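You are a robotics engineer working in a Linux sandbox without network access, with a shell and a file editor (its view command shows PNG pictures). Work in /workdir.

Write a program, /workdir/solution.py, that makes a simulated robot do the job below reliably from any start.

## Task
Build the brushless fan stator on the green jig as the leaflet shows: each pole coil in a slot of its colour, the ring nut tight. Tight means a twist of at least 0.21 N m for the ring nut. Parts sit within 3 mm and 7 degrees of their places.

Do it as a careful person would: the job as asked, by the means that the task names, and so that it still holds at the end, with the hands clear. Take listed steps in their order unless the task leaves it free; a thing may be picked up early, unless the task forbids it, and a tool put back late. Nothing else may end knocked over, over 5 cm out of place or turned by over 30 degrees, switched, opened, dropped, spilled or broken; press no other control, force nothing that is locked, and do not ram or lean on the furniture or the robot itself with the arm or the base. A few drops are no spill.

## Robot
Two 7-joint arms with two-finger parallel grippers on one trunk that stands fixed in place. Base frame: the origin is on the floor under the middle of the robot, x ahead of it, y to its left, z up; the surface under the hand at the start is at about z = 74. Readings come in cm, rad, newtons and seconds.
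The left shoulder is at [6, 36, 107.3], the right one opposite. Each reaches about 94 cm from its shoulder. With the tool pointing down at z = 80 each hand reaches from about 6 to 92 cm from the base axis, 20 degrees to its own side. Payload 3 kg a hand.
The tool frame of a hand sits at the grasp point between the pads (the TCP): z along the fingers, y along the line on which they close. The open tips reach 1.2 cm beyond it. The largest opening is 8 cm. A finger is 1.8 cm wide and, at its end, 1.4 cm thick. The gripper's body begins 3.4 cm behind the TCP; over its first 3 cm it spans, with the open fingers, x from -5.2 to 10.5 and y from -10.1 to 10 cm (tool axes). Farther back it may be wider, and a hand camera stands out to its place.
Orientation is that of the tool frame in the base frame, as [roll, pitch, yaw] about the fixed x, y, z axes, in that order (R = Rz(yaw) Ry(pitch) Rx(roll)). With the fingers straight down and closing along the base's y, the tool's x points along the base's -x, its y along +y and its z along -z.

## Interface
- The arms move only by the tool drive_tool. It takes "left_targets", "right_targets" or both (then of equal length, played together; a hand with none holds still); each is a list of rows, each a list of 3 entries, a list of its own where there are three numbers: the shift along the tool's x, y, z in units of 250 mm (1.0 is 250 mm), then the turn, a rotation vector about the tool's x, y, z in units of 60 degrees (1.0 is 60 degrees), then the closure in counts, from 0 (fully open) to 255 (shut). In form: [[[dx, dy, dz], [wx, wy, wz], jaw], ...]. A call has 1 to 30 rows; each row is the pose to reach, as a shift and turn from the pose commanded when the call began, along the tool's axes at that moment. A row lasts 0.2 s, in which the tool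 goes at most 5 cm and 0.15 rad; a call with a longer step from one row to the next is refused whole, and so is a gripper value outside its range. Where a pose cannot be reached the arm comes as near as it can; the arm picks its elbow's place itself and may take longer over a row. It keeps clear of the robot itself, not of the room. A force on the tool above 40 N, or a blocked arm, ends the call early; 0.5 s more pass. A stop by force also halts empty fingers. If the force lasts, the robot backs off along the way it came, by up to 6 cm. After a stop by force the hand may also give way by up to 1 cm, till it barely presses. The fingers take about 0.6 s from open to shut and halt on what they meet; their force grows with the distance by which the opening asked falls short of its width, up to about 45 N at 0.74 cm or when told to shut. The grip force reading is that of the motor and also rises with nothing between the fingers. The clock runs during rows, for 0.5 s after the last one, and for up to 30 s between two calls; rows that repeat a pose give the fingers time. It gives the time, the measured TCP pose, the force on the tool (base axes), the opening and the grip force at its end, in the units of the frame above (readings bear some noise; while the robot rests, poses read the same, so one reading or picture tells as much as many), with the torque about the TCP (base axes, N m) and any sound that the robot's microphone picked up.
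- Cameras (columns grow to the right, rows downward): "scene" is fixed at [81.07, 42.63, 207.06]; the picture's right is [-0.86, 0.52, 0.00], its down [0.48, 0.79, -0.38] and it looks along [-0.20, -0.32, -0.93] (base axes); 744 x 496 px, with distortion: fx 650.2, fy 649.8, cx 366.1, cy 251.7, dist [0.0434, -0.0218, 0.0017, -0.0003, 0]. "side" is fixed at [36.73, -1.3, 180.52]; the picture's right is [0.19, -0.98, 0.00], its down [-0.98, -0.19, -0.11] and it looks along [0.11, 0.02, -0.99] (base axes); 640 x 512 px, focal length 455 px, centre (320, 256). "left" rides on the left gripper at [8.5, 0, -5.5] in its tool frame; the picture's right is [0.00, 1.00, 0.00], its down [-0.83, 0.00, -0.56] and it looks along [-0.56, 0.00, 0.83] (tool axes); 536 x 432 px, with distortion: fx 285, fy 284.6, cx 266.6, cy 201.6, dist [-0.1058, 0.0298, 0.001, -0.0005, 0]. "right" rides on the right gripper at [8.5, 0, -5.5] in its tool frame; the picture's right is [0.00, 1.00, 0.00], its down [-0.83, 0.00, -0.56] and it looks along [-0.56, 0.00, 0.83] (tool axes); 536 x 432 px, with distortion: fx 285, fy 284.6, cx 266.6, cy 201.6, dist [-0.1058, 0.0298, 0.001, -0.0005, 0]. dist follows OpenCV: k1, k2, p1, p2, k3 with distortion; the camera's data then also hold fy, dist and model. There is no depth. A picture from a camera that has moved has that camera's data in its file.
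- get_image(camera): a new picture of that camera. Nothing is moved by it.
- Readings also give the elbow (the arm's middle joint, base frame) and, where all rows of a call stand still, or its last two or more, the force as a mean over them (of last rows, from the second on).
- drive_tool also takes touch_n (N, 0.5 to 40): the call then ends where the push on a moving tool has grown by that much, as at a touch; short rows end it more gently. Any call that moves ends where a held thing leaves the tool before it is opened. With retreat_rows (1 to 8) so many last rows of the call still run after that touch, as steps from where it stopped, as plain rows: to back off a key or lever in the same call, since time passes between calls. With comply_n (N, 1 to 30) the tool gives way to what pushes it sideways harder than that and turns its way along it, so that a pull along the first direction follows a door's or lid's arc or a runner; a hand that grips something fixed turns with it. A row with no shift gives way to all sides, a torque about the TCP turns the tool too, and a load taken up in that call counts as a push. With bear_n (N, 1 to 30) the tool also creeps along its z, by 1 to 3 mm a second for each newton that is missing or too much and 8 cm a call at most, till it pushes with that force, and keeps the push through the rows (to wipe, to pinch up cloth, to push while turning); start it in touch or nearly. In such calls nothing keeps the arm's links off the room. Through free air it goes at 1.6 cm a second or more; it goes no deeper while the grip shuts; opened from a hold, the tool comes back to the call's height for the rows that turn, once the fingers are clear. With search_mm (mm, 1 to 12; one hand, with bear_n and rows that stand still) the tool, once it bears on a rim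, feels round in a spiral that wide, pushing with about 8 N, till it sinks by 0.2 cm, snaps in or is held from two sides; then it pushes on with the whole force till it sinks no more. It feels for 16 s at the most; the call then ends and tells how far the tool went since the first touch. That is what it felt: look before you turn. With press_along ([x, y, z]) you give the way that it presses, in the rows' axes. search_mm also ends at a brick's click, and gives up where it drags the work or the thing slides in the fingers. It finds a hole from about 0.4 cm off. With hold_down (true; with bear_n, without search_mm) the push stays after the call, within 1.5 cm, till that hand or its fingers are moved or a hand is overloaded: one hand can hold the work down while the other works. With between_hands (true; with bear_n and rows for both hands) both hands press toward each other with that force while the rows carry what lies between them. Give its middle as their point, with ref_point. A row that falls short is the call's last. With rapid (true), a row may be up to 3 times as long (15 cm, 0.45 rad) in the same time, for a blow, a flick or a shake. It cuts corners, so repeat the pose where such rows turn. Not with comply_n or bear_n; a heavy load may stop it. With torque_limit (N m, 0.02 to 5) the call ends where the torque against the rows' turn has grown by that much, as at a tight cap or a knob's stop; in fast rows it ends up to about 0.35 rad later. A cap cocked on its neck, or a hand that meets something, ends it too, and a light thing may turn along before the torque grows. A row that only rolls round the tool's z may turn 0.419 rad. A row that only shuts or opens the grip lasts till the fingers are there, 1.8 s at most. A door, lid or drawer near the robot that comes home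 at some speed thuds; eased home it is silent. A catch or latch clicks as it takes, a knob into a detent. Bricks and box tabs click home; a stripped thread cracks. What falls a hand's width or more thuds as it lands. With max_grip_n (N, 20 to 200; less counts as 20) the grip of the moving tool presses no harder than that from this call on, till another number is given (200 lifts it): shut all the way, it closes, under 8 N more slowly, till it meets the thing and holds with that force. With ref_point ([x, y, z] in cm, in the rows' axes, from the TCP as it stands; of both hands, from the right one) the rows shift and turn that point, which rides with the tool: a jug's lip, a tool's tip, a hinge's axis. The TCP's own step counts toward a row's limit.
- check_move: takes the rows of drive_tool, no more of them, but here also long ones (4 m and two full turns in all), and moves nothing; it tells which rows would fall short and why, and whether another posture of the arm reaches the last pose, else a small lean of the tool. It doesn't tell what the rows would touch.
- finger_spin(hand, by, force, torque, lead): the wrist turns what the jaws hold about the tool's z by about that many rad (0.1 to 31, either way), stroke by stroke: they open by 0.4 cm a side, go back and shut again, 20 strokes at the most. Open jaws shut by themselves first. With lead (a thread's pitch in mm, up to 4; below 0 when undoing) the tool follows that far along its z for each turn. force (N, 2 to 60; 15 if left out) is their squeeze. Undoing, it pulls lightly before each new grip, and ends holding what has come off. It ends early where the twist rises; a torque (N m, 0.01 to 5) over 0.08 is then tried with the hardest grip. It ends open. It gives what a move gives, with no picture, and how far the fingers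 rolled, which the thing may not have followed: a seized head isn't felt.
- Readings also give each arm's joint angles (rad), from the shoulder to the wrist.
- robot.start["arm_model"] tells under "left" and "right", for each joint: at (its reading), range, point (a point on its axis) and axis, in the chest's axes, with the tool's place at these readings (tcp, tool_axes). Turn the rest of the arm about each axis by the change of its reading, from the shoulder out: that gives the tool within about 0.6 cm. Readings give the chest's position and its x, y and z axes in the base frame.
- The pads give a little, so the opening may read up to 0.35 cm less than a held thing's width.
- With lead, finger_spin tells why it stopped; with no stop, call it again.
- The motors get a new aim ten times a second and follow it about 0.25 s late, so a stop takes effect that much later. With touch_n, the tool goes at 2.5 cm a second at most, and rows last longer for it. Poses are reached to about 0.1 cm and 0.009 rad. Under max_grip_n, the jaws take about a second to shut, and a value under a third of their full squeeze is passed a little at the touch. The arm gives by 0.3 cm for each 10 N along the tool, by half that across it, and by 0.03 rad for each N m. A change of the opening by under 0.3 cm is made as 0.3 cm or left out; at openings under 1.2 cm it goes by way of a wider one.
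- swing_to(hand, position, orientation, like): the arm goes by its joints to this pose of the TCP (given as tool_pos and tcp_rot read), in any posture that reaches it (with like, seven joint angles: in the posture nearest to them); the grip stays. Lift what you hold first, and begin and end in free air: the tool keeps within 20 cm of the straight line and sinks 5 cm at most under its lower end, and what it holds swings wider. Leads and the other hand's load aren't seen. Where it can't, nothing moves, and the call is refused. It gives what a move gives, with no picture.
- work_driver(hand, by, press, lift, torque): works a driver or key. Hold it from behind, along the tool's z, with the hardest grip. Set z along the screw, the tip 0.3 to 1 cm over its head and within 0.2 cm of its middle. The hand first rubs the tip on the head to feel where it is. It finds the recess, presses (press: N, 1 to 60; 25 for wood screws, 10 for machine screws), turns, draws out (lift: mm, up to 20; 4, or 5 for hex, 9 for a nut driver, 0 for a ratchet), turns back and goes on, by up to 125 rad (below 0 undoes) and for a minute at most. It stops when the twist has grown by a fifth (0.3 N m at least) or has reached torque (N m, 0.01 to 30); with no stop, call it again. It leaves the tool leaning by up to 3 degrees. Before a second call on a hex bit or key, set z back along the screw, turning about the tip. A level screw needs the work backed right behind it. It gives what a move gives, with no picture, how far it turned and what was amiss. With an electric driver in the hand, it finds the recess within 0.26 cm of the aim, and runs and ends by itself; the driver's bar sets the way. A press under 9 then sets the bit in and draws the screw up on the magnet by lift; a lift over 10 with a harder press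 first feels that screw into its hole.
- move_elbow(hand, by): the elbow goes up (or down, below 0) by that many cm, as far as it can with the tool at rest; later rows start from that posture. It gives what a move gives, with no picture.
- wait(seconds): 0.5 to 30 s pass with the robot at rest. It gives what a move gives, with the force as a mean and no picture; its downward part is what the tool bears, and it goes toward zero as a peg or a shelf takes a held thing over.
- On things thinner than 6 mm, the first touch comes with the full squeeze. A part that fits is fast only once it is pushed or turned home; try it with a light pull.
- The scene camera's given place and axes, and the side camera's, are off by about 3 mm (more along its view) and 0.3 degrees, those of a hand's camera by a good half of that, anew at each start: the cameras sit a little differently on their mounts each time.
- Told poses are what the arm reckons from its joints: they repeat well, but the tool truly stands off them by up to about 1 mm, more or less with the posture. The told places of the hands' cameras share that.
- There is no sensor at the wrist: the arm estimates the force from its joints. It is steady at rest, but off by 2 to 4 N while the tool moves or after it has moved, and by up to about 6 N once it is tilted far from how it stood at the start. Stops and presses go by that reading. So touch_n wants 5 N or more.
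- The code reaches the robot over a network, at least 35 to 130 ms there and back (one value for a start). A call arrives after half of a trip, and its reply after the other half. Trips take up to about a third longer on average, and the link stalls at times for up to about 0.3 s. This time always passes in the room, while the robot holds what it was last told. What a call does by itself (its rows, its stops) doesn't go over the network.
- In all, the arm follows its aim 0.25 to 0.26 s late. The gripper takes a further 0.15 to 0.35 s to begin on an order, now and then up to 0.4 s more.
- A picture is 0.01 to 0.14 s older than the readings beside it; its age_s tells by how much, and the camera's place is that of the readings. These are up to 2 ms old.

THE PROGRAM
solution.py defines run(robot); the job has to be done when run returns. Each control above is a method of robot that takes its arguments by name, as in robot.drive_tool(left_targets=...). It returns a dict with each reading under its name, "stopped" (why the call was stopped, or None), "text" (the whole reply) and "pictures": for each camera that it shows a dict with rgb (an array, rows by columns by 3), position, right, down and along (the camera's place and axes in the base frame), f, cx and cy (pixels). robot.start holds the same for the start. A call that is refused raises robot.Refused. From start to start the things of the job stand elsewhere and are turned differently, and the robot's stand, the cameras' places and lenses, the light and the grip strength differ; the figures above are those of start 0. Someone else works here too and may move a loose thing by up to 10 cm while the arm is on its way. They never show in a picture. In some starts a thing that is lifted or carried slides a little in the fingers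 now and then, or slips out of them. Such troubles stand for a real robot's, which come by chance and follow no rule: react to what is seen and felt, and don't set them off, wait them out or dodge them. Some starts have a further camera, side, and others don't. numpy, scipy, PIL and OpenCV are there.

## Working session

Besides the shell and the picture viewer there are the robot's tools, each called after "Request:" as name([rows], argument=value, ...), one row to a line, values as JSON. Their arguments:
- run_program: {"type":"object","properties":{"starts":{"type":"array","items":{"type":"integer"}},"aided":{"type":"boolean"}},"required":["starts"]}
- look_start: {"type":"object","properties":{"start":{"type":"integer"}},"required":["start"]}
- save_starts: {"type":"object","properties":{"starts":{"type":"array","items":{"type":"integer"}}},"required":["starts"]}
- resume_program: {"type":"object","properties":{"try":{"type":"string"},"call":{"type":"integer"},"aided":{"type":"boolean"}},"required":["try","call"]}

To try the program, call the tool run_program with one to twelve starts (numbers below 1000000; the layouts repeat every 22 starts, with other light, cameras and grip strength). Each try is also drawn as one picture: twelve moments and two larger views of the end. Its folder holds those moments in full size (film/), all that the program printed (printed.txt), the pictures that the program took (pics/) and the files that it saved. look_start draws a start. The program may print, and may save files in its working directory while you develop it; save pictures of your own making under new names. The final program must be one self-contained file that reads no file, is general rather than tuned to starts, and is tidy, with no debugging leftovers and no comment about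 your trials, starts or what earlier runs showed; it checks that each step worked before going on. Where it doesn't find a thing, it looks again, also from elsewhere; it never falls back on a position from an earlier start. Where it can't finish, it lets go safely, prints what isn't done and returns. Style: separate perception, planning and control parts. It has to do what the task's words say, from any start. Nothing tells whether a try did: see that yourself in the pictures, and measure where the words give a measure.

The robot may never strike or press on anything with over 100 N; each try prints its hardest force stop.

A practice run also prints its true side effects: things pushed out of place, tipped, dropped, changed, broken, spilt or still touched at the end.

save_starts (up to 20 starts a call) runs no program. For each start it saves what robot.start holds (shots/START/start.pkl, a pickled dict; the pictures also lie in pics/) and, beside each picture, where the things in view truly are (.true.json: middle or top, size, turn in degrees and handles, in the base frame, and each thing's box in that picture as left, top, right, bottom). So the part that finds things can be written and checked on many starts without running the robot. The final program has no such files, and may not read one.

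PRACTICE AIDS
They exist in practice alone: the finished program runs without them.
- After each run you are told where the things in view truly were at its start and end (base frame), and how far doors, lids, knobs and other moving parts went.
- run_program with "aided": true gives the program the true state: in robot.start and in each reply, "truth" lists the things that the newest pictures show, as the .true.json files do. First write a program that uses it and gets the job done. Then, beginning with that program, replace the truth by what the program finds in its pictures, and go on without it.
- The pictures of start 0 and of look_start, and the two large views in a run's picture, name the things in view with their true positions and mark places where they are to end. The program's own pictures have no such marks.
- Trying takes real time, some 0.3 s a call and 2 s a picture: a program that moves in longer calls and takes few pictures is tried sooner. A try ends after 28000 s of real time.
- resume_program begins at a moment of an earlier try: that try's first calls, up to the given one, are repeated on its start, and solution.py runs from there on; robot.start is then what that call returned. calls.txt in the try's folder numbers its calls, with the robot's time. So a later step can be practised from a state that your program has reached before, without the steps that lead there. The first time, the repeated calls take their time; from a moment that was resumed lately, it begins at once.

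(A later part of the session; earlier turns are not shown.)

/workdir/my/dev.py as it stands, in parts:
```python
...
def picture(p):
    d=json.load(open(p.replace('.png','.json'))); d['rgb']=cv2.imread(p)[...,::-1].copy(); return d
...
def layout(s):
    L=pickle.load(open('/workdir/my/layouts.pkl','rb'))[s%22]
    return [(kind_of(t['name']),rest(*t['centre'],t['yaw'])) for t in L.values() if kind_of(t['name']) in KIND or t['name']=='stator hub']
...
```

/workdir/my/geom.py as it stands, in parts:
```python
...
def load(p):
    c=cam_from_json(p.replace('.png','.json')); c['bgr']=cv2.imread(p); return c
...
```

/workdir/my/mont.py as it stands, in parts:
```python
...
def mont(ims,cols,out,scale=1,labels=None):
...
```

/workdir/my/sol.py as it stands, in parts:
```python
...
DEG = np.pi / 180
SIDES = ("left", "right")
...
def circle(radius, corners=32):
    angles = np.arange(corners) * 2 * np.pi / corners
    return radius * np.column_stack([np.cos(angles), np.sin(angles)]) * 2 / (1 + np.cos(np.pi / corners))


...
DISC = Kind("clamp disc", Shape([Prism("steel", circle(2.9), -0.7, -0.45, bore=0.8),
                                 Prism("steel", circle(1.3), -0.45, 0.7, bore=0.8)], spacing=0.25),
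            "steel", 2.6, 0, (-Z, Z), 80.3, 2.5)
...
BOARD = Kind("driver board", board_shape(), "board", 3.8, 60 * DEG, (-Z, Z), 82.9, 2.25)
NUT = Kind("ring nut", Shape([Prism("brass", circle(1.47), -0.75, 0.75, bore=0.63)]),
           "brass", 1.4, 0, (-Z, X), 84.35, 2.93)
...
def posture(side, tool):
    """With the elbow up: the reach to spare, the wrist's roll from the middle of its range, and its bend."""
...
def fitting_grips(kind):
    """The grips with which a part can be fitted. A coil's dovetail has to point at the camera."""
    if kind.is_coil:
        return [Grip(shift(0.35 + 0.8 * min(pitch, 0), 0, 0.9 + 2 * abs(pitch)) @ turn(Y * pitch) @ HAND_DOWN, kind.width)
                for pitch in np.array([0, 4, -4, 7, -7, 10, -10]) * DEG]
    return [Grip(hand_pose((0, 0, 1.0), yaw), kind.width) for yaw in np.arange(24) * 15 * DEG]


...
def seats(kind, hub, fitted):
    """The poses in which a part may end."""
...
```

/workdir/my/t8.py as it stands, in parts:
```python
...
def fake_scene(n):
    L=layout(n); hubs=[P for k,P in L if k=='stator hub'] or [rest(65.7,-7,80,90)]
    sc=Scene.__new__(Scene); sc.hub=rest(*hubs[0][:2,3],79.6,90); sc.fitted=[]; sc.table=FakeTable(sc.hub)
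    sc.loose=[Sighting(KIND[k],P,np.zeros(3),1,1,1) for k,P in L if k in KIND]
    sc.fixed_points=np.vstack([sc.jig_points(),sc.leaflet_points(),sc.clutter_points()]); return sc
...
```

```bash
cd /workdir && cat my/src/40_scene.py my/src/50_reach.py my/src/60_plan.py
```

```text
WORK_AREA = Grid((30, -66), (122, 58))


class Scene:
    """What is known of the table: the hub, the things to keep clear of, the loose parts and the fitted ones."""

    def __init__(self, views, hub):
        self.hub = hub
        self.fitted = []
        self.survey(views)

    def survey(self, views):
        self.table = TableMap(views, WORK_AREA)
        self.loose = weed(sighting for view in views for sighting in self.search(view, WORK_AREA, rests=1))
        self.fixed_points = np.vstack([self.jig_points(), self.leaflet_points(), self.clutter_points()])

    def search(self, view, grid, rests, kinds=KINDS):
        """The parts that a picture shows on the table, each lying in one of its first so many ways."""
        found = []
        for kind in kinds:
            for xy in likely_spots(view, kind, grid):
                if (np.linalg.norm(xy - self.hub[:2, 3]) > JIG_RADIUS and xy[0] < self.table.leaflet_foot(xy[1])
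                        and self.table.bare_around(xy, kind.radius + 2.8) > 0.3):
                    found.append(examine(view, kind, xy, kind.rests[:rests]))
        return [sighting for sighting in found if sighting.credible]

    def revise(self, view, xy, radius, wanted):
        """Takes in what a new picture shows around a spot. The wanted kind may have fallen over."""
        def in_sight(part):
            return np.abs(part.position[:2] - xy).max() < radius and view.shows(place(part.pose, part.kind.shape.corners)).all()

        grid = Grid(xy - radius, xy + radius)
        others = [kind for kind in KINDS if kind is not wanted]
        fresh = weed(self.search(view, grid, None, [wanted]) + self.search(view, grid, 1, others))
        self.loose = fresh + [old for old in self.loose if not in_sight(old) and all(
            distance_between(old.pose, new.pose) > 2.5 for new in fresh)]
        return [sighting for sighting in fresh if sighting.kind is wanted]

    def forget(self, part):
        self.loose = [other for other in self.loose if other is not part]

    def jig_points(self):
        rings = [(JIG_RADIUS, JIG_TOP), (JIG_RADIUS, JIG_TOP - 1.6), (4.7, JIG_TOP), (2.95, HUB_TOP)]
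        points = [(*xy, z) for radius, z in rings for xy in circle(radius, 48)]
        points += [(*xy, z) for z in np.linspace(HUB_TOP, SHAFT_TOP, 9) for xy in circle(0.62, 8)]
        points += [(x, y, TABLE_Z + 0.7) for x in (-0.9, 0, 0.9) for y in (-8.1, -7.2, 7.2, 8.1)]       # its two ears
        return with_margin(place(at_height(self.hub, 0), np.array(points)), 0.3)

    def leaflet_points(self):
        slope = np.array([np.sin(LEAFLET_LEAN), 0, np.cos(LEAFLET_LEAN)])
        feet = np.array([(self.table.leaflet_foot(y), y, TABLE_Z) for y in WORK_AREA.ys[::5]])
        return with_margin(np.vstack([feet + along * slope for along in np.arange(0, LEAFLET_LENGTH + 1, 1.5)]), 1.0)

    def clutter_points(self):
        xy = WORK_AREA.xy[::4, ::4][self.table.bare[::4, ::4] == 0]
        known = [(self.hub[:2, 3], 10.5)] + [(part.position[:2], part.kind.radius + 3) for part in self.loose]
        xy = xy[np.all([np.linalg.norm(xy - middle, axis=1) > radius for middle, radius in known], axis=0)]
        xy = xy[xy[:, 0] < self.table.leaflet_foot(xy[:, 1]) - 1]
        return with_margin(np.column_stack([xy, np.full(len(xy), TABLE_Z + 2.0)]), 0.0)

    def obstacles(self, but=None):
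        """Points on everything in the hand's way, each with the distance to keep from it."""
        loose = [with_margin(place(part.pose, part.kind.shape.points), 0.35) for part in self.loose if part is not but]
        fitted = [with_margin(place(pose, kind.shape.points), 0.0) for kind, pose in self.fitted]
        return np.vstack([self.fixed_points] + loose + fitted)


def with_margin(points, margin):
    return np.column_stack([points, np.full(len(points), margin)])


# ======================================================================================================================
# Planning
# ======================================================================================================================

SHOULDER = {"left": np.array([6.0, 36.0, 107.3]), "right": np.array([6.0, -36.0, 107.3])}
MID_ROLL = {"left": -45 * DEG, "right": 45 * DEG}
UPPER_ARM, FOREARM, FOREARM_KINK, WRIST_OFFSET, HAND_LENGTH = 32.66, 39.28, 12.1 * DEG, 8.8, 20.7
HAND_DOWN = frame(-X, Y, -Z)


def hand_pose(position, yaw=0.0):
    """Fingers straight down; the camera looks toward the yaw."""
    return shift(*position) @ turn(Z * yaw) @ HAND_DOWN


def bearing(side, position):
    away = position[:2] - SHOULDER[side][:2]
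    return np.arctan2(away[1], away[0])


def posture(side, tool):
    """With the elbow up: the reach to spare, the wrist's roll from the middle of its range, and its bend."""
    fingers = tool[:3, 2]
    flange = tool[:3, 3] - HAND_LENGTH * fingers - SHOULDER[side]
    forearm = unit(flange)
    for _ in range(3):
        outward = unit(forearm - (forearm @ fingers) * fingers)
        wrist = flange - WRIST_OFFSET * outward
        span = np.linalg.norm(wrist)
        dip = FOREARM_KINK + np.arccos(min(1, (span ** 2 + FOREARM ** 2 - UPPER_ARM ** 2) / (2 * span * FOREARM)))
        line = wrist / span
        forearm = line * np.cos(dip) - unit(Z - line[2] * line) * np.sin(dip)
    roll = np.arctan2(-outward @ tool[:3, 1], -outward @ tool[:3, 0])
    return UPPER_ARM + FOREARM - span, wrapped(roll - MID_ROLL[side]), np.arccos(forearm @ fingers)


def strain(side, tool):
    """A cost for how awkward a pose is for an arm; infinite where it is out of reach."""
    spare, roll, bend = posture(side, tool)
    if spare < 0.5 or abs(roll) > 160 * DEG or bend < 20 * DEG:
        return np.inf
    return 1 / spare + max(0, abs(roll) - 110 * DEG) / (40 * DEG) + 0.2 * abs(roll)


def lean_of(tool):
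    """The turn that takes the fingers from straight down to where they point, as a rotation vector."""
    return rotation_between(np.eye(4), turn_onto(-Z, tool[:3, 2]))


def hand_yaw(tool):
    return yaw_of(turn(-lean_of(tool)) @ tool @ HAND_DOWN)


def glide(side, start, end, step, step_angle=0.13):
    """Poses along the straight line to the end, rolling the way round that the wrist has room for."""
    way_round = (posture(side, end)[1] - posture(side, start)[1]
                 + bearing(side, end[:3, 3]) - bearing(side, start[:3, 3]))
    yaw, lean = hand_yaw(start), lean_of(start)
    yaw_change = way_round + wrapped(hand_yaw(end) - yaw - way_round)
    lean_change = lean_of(end) - lean
    sweep = abs(yaw_change) + np.linalg.norm(lean_change)
    count = int(np.ceil(max(distance_between(start, end) / step, sweep / step_angle, 1)))
    return [moved_to(turn(lean + part * lean_change) @ turn(Z * (yaw + part * yaw_change)) @ HAND_DOWN,
                     start[:3, 3] + part * (end[:3, 3] - start[:3, 3])) for part in np.arange(1, count + 1) / count]


def raised(pose, by):
    return shift(z=by) @ pose


def at_height(pose, z):
    return raised(pose, z - pose[2, 3])


TRAVEL_Z, CARRY_Z = 89.0, 81.0
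APPROACH_ROOM, RELEASE_ROOM = 1.4, 0.45         # how much wider than the part the fingers stand
COIL_SEAT = shift(4.03, 0, COILS[0].seat_z - HUB_TOP)       # in the frame of a slot
DOVETAIL_FOOT = np.array([-1.6, 0, -0.7])


def box_clearance(obstacles, pose, boxes):
    local = (obstacles[:, :3] - pose[:3, 3]) @ pose[:3, :3]
    near = np.all((local > boxes[:, 0].min(axis=0) - 3) & (local < boxes[:, 1].max(axis=0) + 3), axis=1)
    outside = np.maximum(boxes[:, None, 0] - local[near], local[near] - boxes[:, None, 1]).max(axis=2)
    return (outside - obstacles[near, 3]).min(initial=2.0)


def clearance(obstacles, tool, gap, load=None):
    """The room that is left around the hand and around its load, a kind and a pose in the tool's frame."""
    boxes = hand_boxes(gap)
    lowest = tool[2, 3] + np.minimum(boxes[:, 0] * tool[2, :3], boxes[:, 1] * tool[2, :3]).sum(axis=1).min()
    room = box_clearance(obstacles, tool, boxes) if lowest > TABLE_Z + 0.25 else -1.0
    if load:
        corners = load[0].shape.corners
        room = min(room, box_clearance(obstacles, tool @ load[1], np.array([[corners.min(axis=0), corners.max(axis=0)]])))
    return room


def room_from_above(obstacles, tool, gap):
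    """The least room on the way straight down to a pose."""
    return min(clearance(obstacles, raised(tool, height), gap) for height in (0, 0.8, 1.6, 2.5, 3.5, 5, 7, 10))


def route(side, start, goal, obstacles, gap, load=None):
    """Waypoints up, across and down, as low as is safe; None where there is no way."""
    lowest = CARRY_Z if load else TRAVEL_Z
    ways = [[at_height(start, max(z, start[2, 3])), at_height(goal, max(z, goal[2, 3])), goal]
            for z in np.arange(lowest, 108, 1.5)]
    for way in ways:
        across = [way[0]] + glide(side, way[0], way[1], 1.0, 0.1)
        if all(clearance(obstacles, pose, gap, load) > 0.3 and posture(side, pose)[0] > 0.2 for pose in across):
            return way
    return None


@dataclass(eq=False)
class Grip:
    pose: np.ndarray        # of the tool, in the part's frame
    width: float


@dataclass(eq=False)
class Move:
    """An arm takes a part with a grip and brings it to a goal: its place in the stator, or a spot on the table."""
    side: str
    grip: Grip
    goal: np.ndarray
    final: bool


def fitting_grips(kind):
    """The grips with which a part can be fitted. A coil's dovetail has to point at the camera."""
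    if kind.is_coil:
        return [Grip(shift(0.35 + 0.8 * min(pitch, 0), 0, 0.9 + 2 * abs(pitch)) @ turn(Y * pitch) @ HAND_DOWN, kind.width)
                for pitch in np.array([0, 4, -4, 7, -7, 10, -10]) * DEG]
    return [Grip(hand_pose((0, 0, 1.0), yaw), kind.width) for yaw in np.arange(24) * 15 * DEG]


def moving_grips(part):
    """All the grips with which a part can be taken as it lies, leaning by up to 50 degrees."""
    kind, up = part.kind, part.pose[2, :3]
    if kind.is_coil:
        pinches = [(Y, 0.3 * X, kind.width), (X, 0 * X, 4.0), (Z, 0.3 * X, 3.0)]
    elif abs(up[2]) > 0.95:
        pinches = [(place(turn(Z * yaw), X), 0.1 * Z, kind.width) for yaw in np.arange(8) * np.pi / 8]
    else:
        pinches = [(unit(np.cross(up, Z)), 0.1 * Z, kind.width)]
    for (axis, middle, width), sign, pitch in itertools.product(pinches, (1, -1), np.arange(-50, 51, 10) * DEG):
        if abs(axis @ up) > 0.45:
            continue
        fingers = place(turn(axis * pitch), -unit(up - (up @ axis) * axis))
        beside = kind.shape.points[np.abs(kind.shape.points @ axis) > width / 2 + 0.25]
        obstacles = with_margin(place(part.pose, beside), 0.1)
        for short, inward in itertools.product((0.2, 0.55, 0.9, 1.25), (0, 0.3, 0.6) if axis is Y else (0,)):
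            pose = frame(np.cross(sign * axis, fingers), sign * axis, fingers, middle - inward * X - short * fingers)
            if min(room_from_above(obstacles, part.pose @ pose, gap) for gap in (width, width + APPROACH_ROOM)) > 0:
                yield Grip(pose, width)
                break


def seats(kind, hub, fitted):
    """The poses in which a part may end."""
    if not kind.is_coil:
        turns = np.arange(0, 2 * np.pi, kind.period or 30 * DEG)
        return [at_height(hub, kind.seat_z) @ turn(Z * yaw) for yaw in turns]
    poses = [hub @ turn(Z * slot * 60 * DEG) @ COIL_SEAT for slot in range(6) if SLOT_COLOURS[slot] == kind.signature]
    return [pose for pose in poses if all(distance_between(pose, taken) > 2 for _, taken in fitted)]


def lowest_release(tool):
    """Over the shaft the hand's body has to stay above its tip; a ring drops the rest of the way."""
    return at_height(tool, max(tool[2, 3], SHAFT_TOP - 3.4 + 0.15))


def lean_cost(tool):
    return 3 * np.linalg.norm(lean_of(tool))


def fitting_move(scene, part, sides, obstacles):
    """The easiest way to take a part straight to its place, or None."""
    if tilt_of(part.pose) > 10 * DEG:
        return None
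    options = []
    for side, grip in itertools.product(sides, fitting_grips(part.kind)):
        pick = part.pose @ grip.pose
        pick_cost = strain(side, pick) + lean_cost(pick) + 0.3 * sides.index(side)
        for seat in seats(part.kind, scene.hub, scene.fitted) if np.isfinite(pick_cost) else ():
            cost = pick_cost + strain(side, seat @ grip.pose) + 0.1 * angle_between(pick, seat @ grip.pose)
            if np.isfinite(cost):
                options.append((cost, Move(side, grip, seat, True)))
    options.sort(key=lambda option: option[0])
    rooms = {}
    for wanted_room, (_, move) in itertools.product((0.6, 0.0), options):
        if move.grip not in rooms:
            rooms[move.grip] = room_from_above(obstacles, part.pose @ move.grip.pose, move.grip.width + APPROACH_ROOM)
        if rooms[move.grip] > wanted_room and (
                not part.kind.is_coil or room_from_above(obstacles, move.goal @ move.grip.pose, move.grip.width) > -0.1):
            return move
    return None


def free_spots(scene, obstacles, near, count=5):
    """Spots of bare table with much room around them, handy to the hub and to a given place."""
    xy = WORK_AREA.xy[::8, ::8].reshape(-1, 2)
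    from_hub = np.linalg.norm(xy - scene.hub[:2, 3], axis=1)
    reach = np.min([np.linalg.norm(xy - SHOULDER[side][:2], axis=1) for side in SIDES], axis=0)
    xy = xy[(from_hub > 13) & (from_hub < 32) & (reach < 74) & (reach > 38)]
    room = cKDTree(obstacles[:, :2]).query(xy)[0]
    cost = 0.05 * np.linalg.norm(xy - near[:2], axis=1) - 0.5 * np.minimum(room, 9)
    spots = []
    for index in np.argsort(cost):
        if room[index] > 5 and all(np.linalg.norm(xy[index] - spot) > 7 for spot in spots):
            spots.append(xy[index])
    return spots[:count]


def set_down_options(kind, grip, rest, spots):
    """Poses in which to put a held part down so that it comes to lie as wanted, with a cost for any tilt."""
    for tilt in (0, 15 * DEG, -15 * DEG):
        tipped = kind.resting(rest, 0, (0, 0)) @ turn(grip.pose[:3, 1] * tilt)
        tipped = raised(tipped, TABLE_Z - place(tipped, kind.shape.corners)[:, 2].min())
        if np.linalg.norm(lean_of(tipped @ grip.pose)) < 52 * DEG:
            for (rank, spot), yaw in itertools.product(enumerate(spots), np.arange(12) * 30 * DEG):
                yield 0.3 * rank + 4 * abs(tilt), shift(*spot) @ turn(Z * yaw) @ tipped


def staging_move(scene, part, picks, sides, obstacles):
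    """The easiest way to put a part down where it can be taken for fitting, or else to get it nearer to that.

    picks lists the cost, side and grip of each way to take it.
    """
    kind, down = part.kind, -part.pose[2, :3]
    spots = free_spots(scene, obstacles, part.position)
    lying = int(np.argmax([unit(np.array(rest, float)) @ down for rest in kind.rests]))
    for rest in list(kind.rests[:min(max(lying, 1), 2)]) + [down]:
        options = []
        for pick_cost, side, grip in picks:
            for cost, goal in set_down_options(kind, grip, rest, spots):
                cost += pick_cost + strain(side, goal @ grip.pose) + 0.1 * angle_between(part.pose, goal)
                if np.isfinite(cost):
                    options.append((cost, Move(side, grip, goal, False)))
        for _, move in sorted(options, key=lambda option: option[0]):
            if room_from_above(obstacles, move.goal @ move.grip.pose, move.grip.width + APPROACH_ROOM) > 0.5:
                staged = replace(part, pose=kind.resting(rest, yaw_of(move.goal), move.goal[:2, 3]))
                if rest is not kind.rests[0] or fitting_move(scene, staged, sides, obstacles):
                    return move
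    return None


def plan_move(scene, part, sides):
    """What to do next with a part; sides lists the arms, the one to prefer first."""
    obstacles = scene.obstacles(but=part)
    move = fitting_move(scene, part, sides, obstacles)
    if move:
        return move
    picks = []
    for grip in moving_grips(part):
        pick = part.pose @ grip.pose
        room = room_from_above(obstacles, pick, grip.width + APPROACH_ROOM)
        for side in sides:
            cost = strain(side, pick) + lean_cost(pick) + 1.5 * max(0, 1 - room) + 0.3 * (grip.width != part.kind.width)
            if room > 0 and np.isfinite(cost):
                picks.append((cost, side, grip))
    picks.sort(key=lambda pick: pick[0])
    return staging_move(scene, part, picks[:6] if tilt_of(part.pose) < 10 * DEG else picks, sides, obstacles)


def viewpoint(side, xy, height, roll=0.0):
    """A pose from which the camera looks down on a spot, drawn back where the arm is too short; None if too far."""
    outward = np.r_[unit(xy - SHOULDER[side][:2]), 0]
    for back in np.arange(0, 18, 1.0):
        pose = hand_pose(np.r_[xy, height] - back * outward, bearing(side, xy) + roll)
        if posture(side, pose)[0] > 2.0 and np.isfinite(strain(side, pose)):
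            return pose
    return None


def nearest_side(xy):
    return min(SIDES, key=lambda side: np.linalg.norm(xy - SHOULDER[side][:2]))
```

```bash
cd /workdir && cat my/src/70_arm.py my/t8.py my/t7.py my/dev.py my/build.py my/collect.py
```

```text
# ======================================================================================================================
# Control
# ======================================================================================================================

class Setback(Exception):
    """A step didn't work; the caller looks at how things stand and tries again."""


class Arm:
    """Moves one arm through poses. Every call starts from the measured pose, so errors don't add up."""

    MAX_ROWS, MAX_TURN = 28, 2.6

    def __init__(self, robot, side):
        self.robot, self.side = robot, side
        self.jaw = 0
        self.mount_error, self.table_colour = np.zeros(3), None
        self.read(robot.start)

    def read(self, reply):
        self.pose = shift(*reply[f"{self.side}_tool_pos"])
        self.pose[:3, :3] = Rotation.from_euler("xyz", reply[f"{self.side}_tcp_rot"]).as_matrix()
        self.gap = reply[f"{self.side}_finger_gap"]
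        self.force = np.array(reply[f"{self.side}_wrist_force"])
        return reply

    def rows(self, poses):
        return [[(place(inverse(self.pose), pose[:3, 3]) / 25).tolist(),
                 (rotation_between(self.pose, pose) / (60 * DEG)).tolist(), self.jaw] for pose in poses]

    def drive(self, poses, **options):
        """Runs through the poses in as few calls as may be; returns why the robot stopped early, or None."""
        poses = list(poses)
        while poses:
            count = len(list(itertools.takewhile(lambda pose: angle_between(self.pose, pose) < self.MAX_TURN,
                                                 poses[:self.MAX_ROWS])))
            if distance_between(self.pose, poses[0]) > 4.95 or angle_between(self.pose, poses[0]) > 0.149:
                return "the arm fell short"
            reply = self.read(self.robot.drive_tool(**{f"{self.side}_targets": self.rows(poses[:count])}, **options))
            if reply["stopped"]:
                return reply["stopped"]
            poses = poses[count:]
        return None

    def follow(self, waypoints, step=4.0, settle=2):
        """Goes through free air along straight lines, and checks that the hand got there."""
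        poses = [self.pose]
        for waypoint in waypoints:
            poses += glide(self.side, poses[-1], waypoint, step)
        stopped = self.drive(poses[1:] + poses[-1:] * settle)
        if stopped:
            raise Setback(stopped)
        if distance_between(self.pose, poses[-1]) > 0.6 or angle_between(self.pose, poses[-1]) > 0.04:
            raise Setback(f"the {self.side} arm fell short")

    def trim(self, target, within=0.025):
        """Takes out what is left of the last move's error."""
        for _ in range(3):
            if distance_between(self.pose, target) < within and angle_between(self.pose, target) < 0.006:
                break
            self.follow([target])

    def feel(self, target, step=0.4):
        """Goes slowly toward the target and stops at a touch; returns whether there was one."""
        stopped = self.drive(glide(self.side, self.pose, target, step), touch_n=6)
        if stopped and "force on the tool changed" not in stopped:
            raise Setback(stopped)
        return bool(stopped)

    def open_to(self, gap):
        self.jaw = int(round(255 * (1 - gap / FULL_GAP)))
        self.drive([self.pose] * 2)

    def shut(self):
        self.jaw = 255
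        self.drive([self.pose])

    def look(self):
        picture = self.robot.get_image(camera=self.side)["pictures"][self.side]
        if self.table_colour is None:
            self.table_colour = table_colour(picture)
        return View(picture, self.gap, self.mount_error, self.table_colour)

from dev import *
# plan all layouts with true poses and a made-up leaflet
class FakeTable:
    def __init__(s,hub):
        s.hub=hub; s.bare=np.ones(WORK_AREA.xy.shape[:2],np.uint8); r=WORK_AREA.xy-hub[:2,3]
        s.bare[(r[...,0]<-40)|((r[...,0]<-8)&(r[...,0]>-35)&(r[...,1]>32))|(np.linalg.norm(r-(11,-37.5),axis=-1)<6.5)|(np.linalg.norm(r-(-3.8,-45.5),axis=-1)<8)]=0
    def leaflet_foot(s,y):
        d=y-s.hub[1,3]; return s.hub[0,3]+np.where((d>-20)&(d<22)|(d<-44),18.2,np.where(d>44,1,50))
def fake_scene(n):
    L=layout(n); hubs=[P for k,P in L if k=='stator hub'] or [rest(65.7,-7,80,90)]
    sc=Scene.__new__(Scene); sc.hub=rest(*hubs[0][:2,3],79.6,90); sc.fitted=[]; sc.table=FakeTable(sc.hub)
    sc.loose=[Sighting(KIND[k],P,np.zeros(3),1,1,1) for k,P in L if k in KIND]
    sc.fixed_points=np.vstack([sc.jig_points(),sc.leaflet_points(),sc.clutter_points()]); return sc
if __name__=='__main__':
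  for n in map(int,sys.argv[1:]) if sys.argv[1:] else range(22):
    sc=fake_scene(n); out=[]; sides=list(SIDES); t=time.time()
    for k in LEAFLET_ORDER:
        c=[p for p in sc.loose if p.kind is k]
        if not c: out.append('?'); continue
        p=c[0]; o=''
        for _ in range(3):
            m=plan_move(sc,p,sides)
            if m is None: o+=f'NONE{p.position[:2]}{yaw_of(p.pose)/DEG:.0f}'; sc.forget(p); break
            sides=[m.side]+[s for s in SIDES if s!=m.side]
            lean=np.linalg.norm(lean_of(p.pose@m.grip.pose))/DEG
            o+=m.side[0].upper()+(f'{lean:.0f}' if lean>1 else '')+('' if m.grip.width==k.width else 'x')
            hover=raised(m.goal@m.grip.pose,5.2 if k.is_coil else 86.4+.7-k.seat_z) if m.final else raised(m.goal@m.grip.pose,2)
            if route(m.side,p.pose@m.grip.pose,hover,sc.obstacles(but=p),m.grip.width,(k,inverse(m.grip.pose))) is None: o+='NOROUTE'
            if m.final: sc.forget(p); sc.fitted.append((k,m.goal)); break
            p.pose=m.goal; o+='>'
        out.append(o)
    print(n,' '.join(out),round(time.time()-t,1))
from dev import *
ims=[]
for run in sys.argv[1:]:
    V=plain_views(run); g=Grid((30,-66),(122,56)); t=time.time()
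    hub=find_hub(V[:4],g); print(run,'hub',hub[:3,3],yaw_of(hub)/DEG,round(time.time()-t,1))
    M=TableMap(V[:4],g)
    im=cv2.cvtColor(M.bare*200,cv2.COLOR_GRAY2BGR)
    for j,x in enumerate(M.foot_x): cv2.circle(im,(j,int((x-30)*4)),1,(0,0,255))
    ims.append(im); S=[]; t=time.time()
    for v in V[:4]:
        for k in KINDS:
            for xy in likely_spots(v,k,g):
                if M.bare_around(xy,k.radius+2.8)>0.3 and xy[0]<M.leaflet_foot(xy[1]) and np.linalg.norm(xy-hub[:2,3])>6.5: S.append(examine(v,k,xy,k.rests[:1]))
    T=layout(int(run.split('start')[1])); print(len(S),round(time.time()-t,1))
    out=[]
    for s in weed([s for s in S if s.credible]):
        n,P=min(T,key=lambda t:distance_between(t[1],s.pose)); d=distance_between(P,s.pose)
        out.append(f'{s.kind.name[:4]+s.kind.name[-4:]} {s.quality:.2f} '+(f'FALSE{s.position[:2].round()} '+n*int(d<2) if d>1.5 or n!=s.kind.name else f'{d:.1f} {wrapped(yaw_of(P)-yaw_of(s.pose),s.kind.period or 1e-9)/DEG:.0f}'))
    print(' | '.join(out))
mont(ims,3,'a.png')
import sys,json,glob,pickle,time,os
sys.path.insert(0,'/workdir/my')
import numpy as np, cv2
np.set_printoptions(precision=3,suppress=True,linewidth=200)
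from sol import *
KIND={k.name:k for k in KINDS}
import sol
from mont import mont
def picture(p):
    d=json.load(open(p.replace('.png','.json'))); d['rgb']=cv2.imread(p)[...,::-1].copy(); return d
def rest(x,y,z,yaw): return shift(x,y,z)@turn(Z*yaw*DEG)
def overlay(view,items,size=400,pad=1.25,gamma=0.7):
    uv=view.project(place(items[0][1],items[0][0].corners)); c=(uv.max(0)+uv.min(0))/2; h=max((uv.max(0)-uv.min(0)).max()/2*pad,12)
    s=size/(2*h); M=np.array([[s,0,size/2-s*c[0]],[0,s,size/2-s*c[1]]])
    im=cv2.warpAffine((255*np.clip(view.rgb[...,::-1]*.55,0,1)**gamma).astype(np.uint8),M,(size,size),flags=cv2.INTER_CUBIC)
    for (shape,pose),col in zip(items,[(0,255,0),(255,255,0),(255,0,255)]):
        pts,_=view.edges_of(shape,pose)
        for q in view.project(pts): cv2.circle(im,tuple(np.round((M[:,:2]@q+M[:,2])*8).astype(int).tolist()),8,col,-1,cv2.LINE_AA,3)
    return im
def targets(view,shape,pose,grey=1.0,width=1.0):
    points,normals=view.edges_of(shape,pose); pixels=view.project(points); local=place(inverse(pose),points)
    lev=sample(view.level,pixels[:,None]); offsets=np.linspace(-2.5,2.5,21)*width
    for _ in range(5):
        c=view.steepness(pixels[:,None]+offsets[:,None]*normals[:,None],normals[:,None],grey)/lev
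        pull=c**2*np.exp(-.5*(offsets/width)**2)+1e-9; pixels=pixels+normals*(pull@offsets/pull.sum(1))[:,None]
    w=pull.max(1)/(pull.max(1)+.04**2)
    return local,normals,pixels,w
def kind_of(name): return name.replace(' pole','')
def truths(p):
    return [(kind_of(t['name']),rest(*t['centre'],t['yaw'])) for t in json.load(open(p.replace('.png','.true.json')))['things'] if kind_of(t['name']) in KIND]
def scatter(sets,xr,yr,xs,ys,size=700):
    im=np.full((size,size,3),255,np.uint8)
    f=lambda x,y:(int((x-xr[0])/(xr[1]-xr[0])*size),int((yr[1]-y)/(yr[1]-yr[0])*size))
    for x in np.arange(np.ceil(xr[0]/xs)*xs,xr[1],xs): cv2.line(im,f(x,yr[0]),f(x,yr[1]),(220,220,220)); cv2.putText(im,f'{x:.3g}',(f(x,0)[0],size-3),0,.4,(0,0,0))
    for y in np.arange(np.ceil(yr[0]/ys)*ys,yr[1],ys): cv2.line(im,f(xr[0],y),f(xr[1],y),(220,220,220)); cv2.putText(im,f'{y:.3g}',(2,f(0,y)[1]),0,.4,(0,0,0))
    for x,y,c in sets:
        for a,b in zip(x,y): cv2.circle(im,f(a,b),1,c,-1)
    return im

def run_pics(run): return [f for f in sorted(glob.glob(f'/workdir/runs/{run}/pics/*.png'),key=lambda f:int(os.path.basename(f).split('_')[0])) if not os.path.basename(f).startswith('000_')]
def side_of(f): return 'left' if 'left' in os.path.basename(f) else 'right'
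def layout(s):
    L=pickle.load(open('/workdir/my/layouts.pkl','rb'))[s%22]
    return [(kind_of(t['name']),rest(*t['centre'],t['yaw'])) for t in L.values() if kind_of(t['name']) in KIND or t['name']=='stator hub']
def plain_views(run):
    tc={}; out=[]
    for f in run_pics(run):
        p=picture(f); s=side_of(f)
        if s not in tc: tc[s]=table_colour(p)
        out.append(View(p,8,np.zeros(3),tc[s]))
    return out
import glob,sys
src=''.join(open(f).read() for f in sorted(glob.glob('/workdir/my/src/[0-9]*.py'))).rstrip()+'\n'
open('/workdir/my/sol.py','w').write(src)
if len(sys.argv)>1:
    for tail in sys.argv[2:]: src+='\n\n'+open(tail).read()
    open('/workdir/solution.py','w').write(src)
def run(robot):
    import json, time
    arms = {s: Arm(robot, s) for s in SIDES}
    truth = {}
    log = []
    def snap(arm, tag):
        r = robot.get_image(camera=arm.side)
        for t in r.get("truth", []):
            if "size" in t: truth[(t["name"], tuple(t["centre"]))] = t
        log.append(dict(tag=tag, side=arm.side, gap=arm.gap, pos=np.asarray(r["pictures"][arm.side]["position"]).tolist()))
    def go(arm, w):
        t = time.time()
        try: arm.follow(w)
        except Setback as e: print("SETBACK", e)
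        j = arm.last[arm.side + "_joint angles"]
        print(arm.side, np.round(w[-1][:3, 3], 1), "err", np.round(arm.pose[:3, 3] - w[-1][:3, 3], 2), round(angle_between(arm.pose, w[-1]), 3), "posture", np.round(posture(arm.side, w[-1]), 2), "j", j, "t", arm.last["t"], round(time.time() - t, 1))
    old = Arm.read
    def read(self, reply): self.last = reply; return old(self, reply)
    Arm.read = read
    sign = dict(left=1, right=-1)
    for x in (42, 68):
        for s, a in arms.items():
            go(a, [hand_pose((x, 22 * sign[s], 106))]); snap(a, "survey")
    for s, a in arms.items(): go(a, [hand_pose((45, 50 * sign[s], 108))])
    hub = np.array([t["centre"] for t in truth.values() if t["name"] == "stator hub"][0])
    for s, a in arms.items():
        az = bearing(s, hub)
        for d in (-100, 0, 100):
            p = hand_pose((hub[0], hub[1], 88.5), az + MID_ROLL[s] + d * DEG)
            go(a, [at_height(p, 95), p] if d == -100 else [p]); snap(a, "hub")
        for t in list(truth.values()):
            if not any(k in t["name"] for k in ("pole coil", "clamp disc", "nylon spacer", "driver board", "ring nut")): continue
            c = np.array(t["centre"])
            if min(SIDES, key=lambda q: np.linalg.norm(c - SHOULDER[q])) != s: continue
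            az = bearing(s, c); d = np.linalg.norm((c - SHOULDER[s])[:2]); back = max(0, d - 76)
            go(a, [hand_pose((c[0] - back * np.cos(az), c[1] - back * np.sin(az), 89), az)]); snap(a, t["name"])
        go(a, [at_height(a.pose, 100), hand_pose((45, 50 * sign[s], 108))])
    json.dump(dict(log=log, truth=list(truth.values())), open("log.json", "w"))
```

View /workdir/start0/pics/000_scene.png

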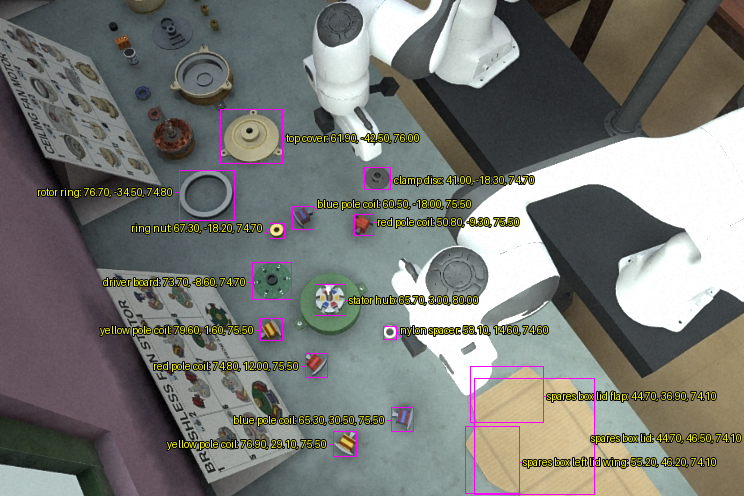

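```bash
cd /workdir && ls runs runs/008_start3 && nproc && cd my && python3 build.py && python3 t8.py && python3 t7.py 008_start3 008_start5
```

```text
runs:
003_start0
004_start0
005_start0
006_start0
007_start3
007_start5
008_start3
008_start5

runs/008_start3:
calls.txt
film
film.png
log.json
pics
printed.txt
solution.py
2
0 Lx>L R4 L L20>L L>L10 R L L R R 2.5
1 L10 L7 R R L10x>L R R R R R10>R 4.5
2 R R7 Lx>L R R L R10>R10>R10> R R R 20.4
3 L R R10 L R R L L R L 0.6
4 L R L NONE[82.3 14.8]25 R4 L4 R L R R 1.1
5 L10 NONE[85.5  0.7]-159 L L10>R10 R10 R L L R R 1.9
6 R4 L10x>L4 R4 L10x>L7 R R R10>L L R L 3.5
7 R L>R10 L30>R R>R7 R R10x>R L>R6>R R R10>R R 29.7
8 L L10>L10 L7 R L10x>L L L L R R 1.9
9 R10 R20x>R L10 R L20x>L L L R R R 1.6
10 L4 R20>R R L>R4 L L10 R L R R 2.0
11 R4 L L10x>L L NONE[ 61.1 -11.8]-129 R>R4 R R R10>L R 4.0
12 Rx>R R R R7 L R L L R R 1.7
13 R L>R7 R R7 R4 L4 R R10>R R R 2.6
14 R L7 L R R Lx>L L L L L 1.9
15 L4 R L R L R L L R L 0.8
16 Rx>R R10 R7 R R10x>R L R10>R10>R10> R R R 19.7
17 R R4 R4 R10 R NONE[89.4  6.3]-97 R10>L R R L 3.7
18 NONE[85.2 -7.6]119 R4 L Lx>R10 R L20>L R R10>R R R 4.2
19 Lx>L R4 R R L L4 L L R R 1.7
20 L L4 Rx>R L L L4 L R10>L R R 2.8
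21 L7 R R L>R7 R R7 R R R R 1.2
008_start3 hub [65.33  -1.745 79.6  ] 90.14207203409096 1.1
107 10.1
drivoard 0.85 0.2 -0 | yellcoil 0.77 0.3 1 | red coil 0.78 0.2 1 | yellcoil 0.69 0.3 2 | red coil 0.73 0.2 -2 | clamdisc 0.77 0.2 -0 | bluecoil 0.70 0.1 -0 | bluecoil 0.69 0.2 1 | clamdisc 0.55 FALSE[ 65. -51.]  | red coil 0.52 FALSE[ 76. -59.]  | ring nut 0.90 0.2 -0 | nyloacer 0.67 0.1 0 | nyloacer 0.49 FALSE[72. -1.] 
008_start5 hub [75.577 -2.089 79.6  ] 89.70163936856409 0.9
566 18.2
drivoard 0.81 0.1 -0 | red coil 0.80 0.3 -3 | yellcoil 0.78 0.3 -1 | yellcoil 0.73 0.5 2 | bluecoil 0.70 0.3 0 | red coil 0.76 0.2 -2 | bluecoil 0.63 0.2 1 | clamdisc 0.59 0.1 0 | red coil 0.52 FALSE[ 86. -60.]  | ring nut 0.91 0.1 -0 | nyloacer 0.74 0.2 0 | nyloacer 0.45 FALSE[83. -2.] 
```

```bash
cd /workdir/my && cat > t9.py <<'E'
from t8 import *
for n,kind in ((2,DISC),(16,DISC),(7,BOARD),(1,NUT)):
    sc=fake_scene(n); p=[p for p in sc.loose if p.kind is kind][0]
    print(n,kind.name,p.position,sc.hub[:3,3])
    for s in SIDES:
        g=fitting_grips(kind)[0]
        print(s,[np.round(np.array(posture(s,P))*(1,1/DEG,1/DEG),1) for P in (p.pose@g.pose, seats(kind,sc.hub,[])[0]@g.pose)])
E
python3 t9.py; python3 - <<'E'
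import pickle
d=pickle.load(open('/workdir/shots/0/start.pkl','rb'))
import pprint
pprint.pprint(d['arm_model']['right'])
E
```

```text
2 clamp disc [ 53.9 -38.4  74.7] [ 65.7 -17.   79.6]
left [array([-8.5, 61.2, 70.1]), array([  0.7, 176.6,  66.3])]
right [array([ 31.3, -83.1,  14.1]), array([17.8, 27.3, 35.5])]
16 clamp disc [ 50.9 -41.2  74.7] [ 65.7 -17.   79.6]
left [array([-9.3, -2.2, 70.2]), array([  0.7, 176.6,  66.3])]
right [array([  33.9, -145.4,   11.3]), array([17.8, 27.3, 35.5])]
7 driver board [ 51.8 -43.2  74.7] [ 75.7 -17.   79.6]
left [array([ -11.5, -156. ,   70.4]), array([ -6.9, 172.2,  75.9])]
right [array([32.8, 62.9, 12.5]), array([ 8.4, 29.8, 50.1])]
1 ring nut [ 62.7 -12.5  74.7] [70.7 -7.  79.6]
left [array([  5.2, 160.5,  48.6]), array([  3. , 168.6,  61.7])]
right [array([18.2,  7.5, 29. ]), array([ 9.8, 20.9, 49.4])]
{'at': [0.32027, -0.16965, 0.09739, 2.35759, 0.02059, 0.95295, 0.40561],
 'axis': [[0.0, 0.0, 1.0],
          [-0.3148, 0.9492, 0.0],
          [-0.1603, -0.0532, 0.9856],
          [-0.4042, 0.9145, -0.0164],
          [0.7494, 0.3208, -0.5793],
          [-0.3933, 0.9194, 0.0004],
          [-0.0001, 0.0004, -1.0]],
 'point': [[6.0, -36.0, 0.0],
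           [6.0, -36.0, 0.0],
           [0.93, -37.68, 31.15],
           [8.36, -34.37, 32.53],
           [41.47, -20.02, 17.01],
           [41.47, -20.02, 17.01],
           [49.56, -16.56, 6.31]],
 'range': [[-2.86234, 2.86234],
           [-1.72788, 1.72788],
           [-2.86234, 2.86234],
           [0.10472, 3.03687],
           [-2.86234, 2.86234],
           [-0.57596, 3.12414],
           [-3.64774, 2.07694]],
 'slides': [False, False, False, False, False, False, False],
 'tcp': [49.55, -16.55, -3.69],
 'tool_axes': [[-1.0, 0.0014, 0.0001],
               [0.0014, 1.0, 0.0004],
               [-0.0001, 0.0004, -1.0]]}
```

```bash
cd /workdir/my && cat mont.py && python3 - <<'E'
from dev import *
ims=[]
for n,(x,y) in ((4,(82.3,14.8)),(5,(85.5,.7)),(17,(89.4,6.3)),(18,(85.2,-7.6))):
    p=picture(f'/workdir/shots/{n}/pics/000_scene.png')
    d=np.array([x,y,75.5])-p['position']; u=p['cx']+p['f']*(d@p['right'])/(d@p['along']); v=p['cy']+p['f']*(d@p['down'])/(d@p['along'])
    M=np.array([[2.5,0,250-2.5*u],[0,2.5,250-2.5*v]]); im=cv2.warpAffine(p['rgb'][...,::-1],M,(500,500),flags=cv2.INTER_CUBIC); cv2.circle(im,(250,250),40,(0,0,255)); ims.append(im)
    print(n,[ (k,P[:2,3]) for k,P in layout(n) if k=='stator hub'])
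mont(ims,2,'a.png')
E
```

```text
import sys,cv2,numpy as np
def mont(ims,cols,out,scale=1,labels=None):
    ims=[cv2.resize(i,None,fx=scale,fy=scale,interpolation=cv2.INTER_CUBIC) if scale!=1 else i.copy() for i in ims]
    h=max(i.shape[0] for i in ims); w=max(i.shape[1] for i in ims)
    rows=(len(ims)+cols-1)//cols
    M=np.zeros((rows*h,cols*w,3),np.uint8)
    for k,i in enumerate(ims):
        if labels: cv2.putText(i,str(labels[k]),(3,13),0,0.45,(0,0,0),3); cv2.putText(i,str(labels[k]),(3,13),0,0.45,(0,255,255),1)
        M[k//cols*h:k//cols*h+i.shape[0],k%cols*w:k%cols*w+i.shape[1]]=i
    cv2.imwrite(out,M)
if __name__=='__main__':
    out,cols,scale=sys.argv[1],int(sys.argv[2]),float(sys.argv[3])
    fs=sys.argv[4:]
    mont([cv2.imread(f) for f in fs],cols,out,scale,[f.split('/')[-1] for f in fs])
4 [('stator hub', array([65.7, -7. ]))]
5 [('stator hub', array([75.7, -2. ]))]
17 [('stator hub', array([ 65.7, -17. ]))]
18 [('stator hub', array([ 70.7, -12. ]))]
```

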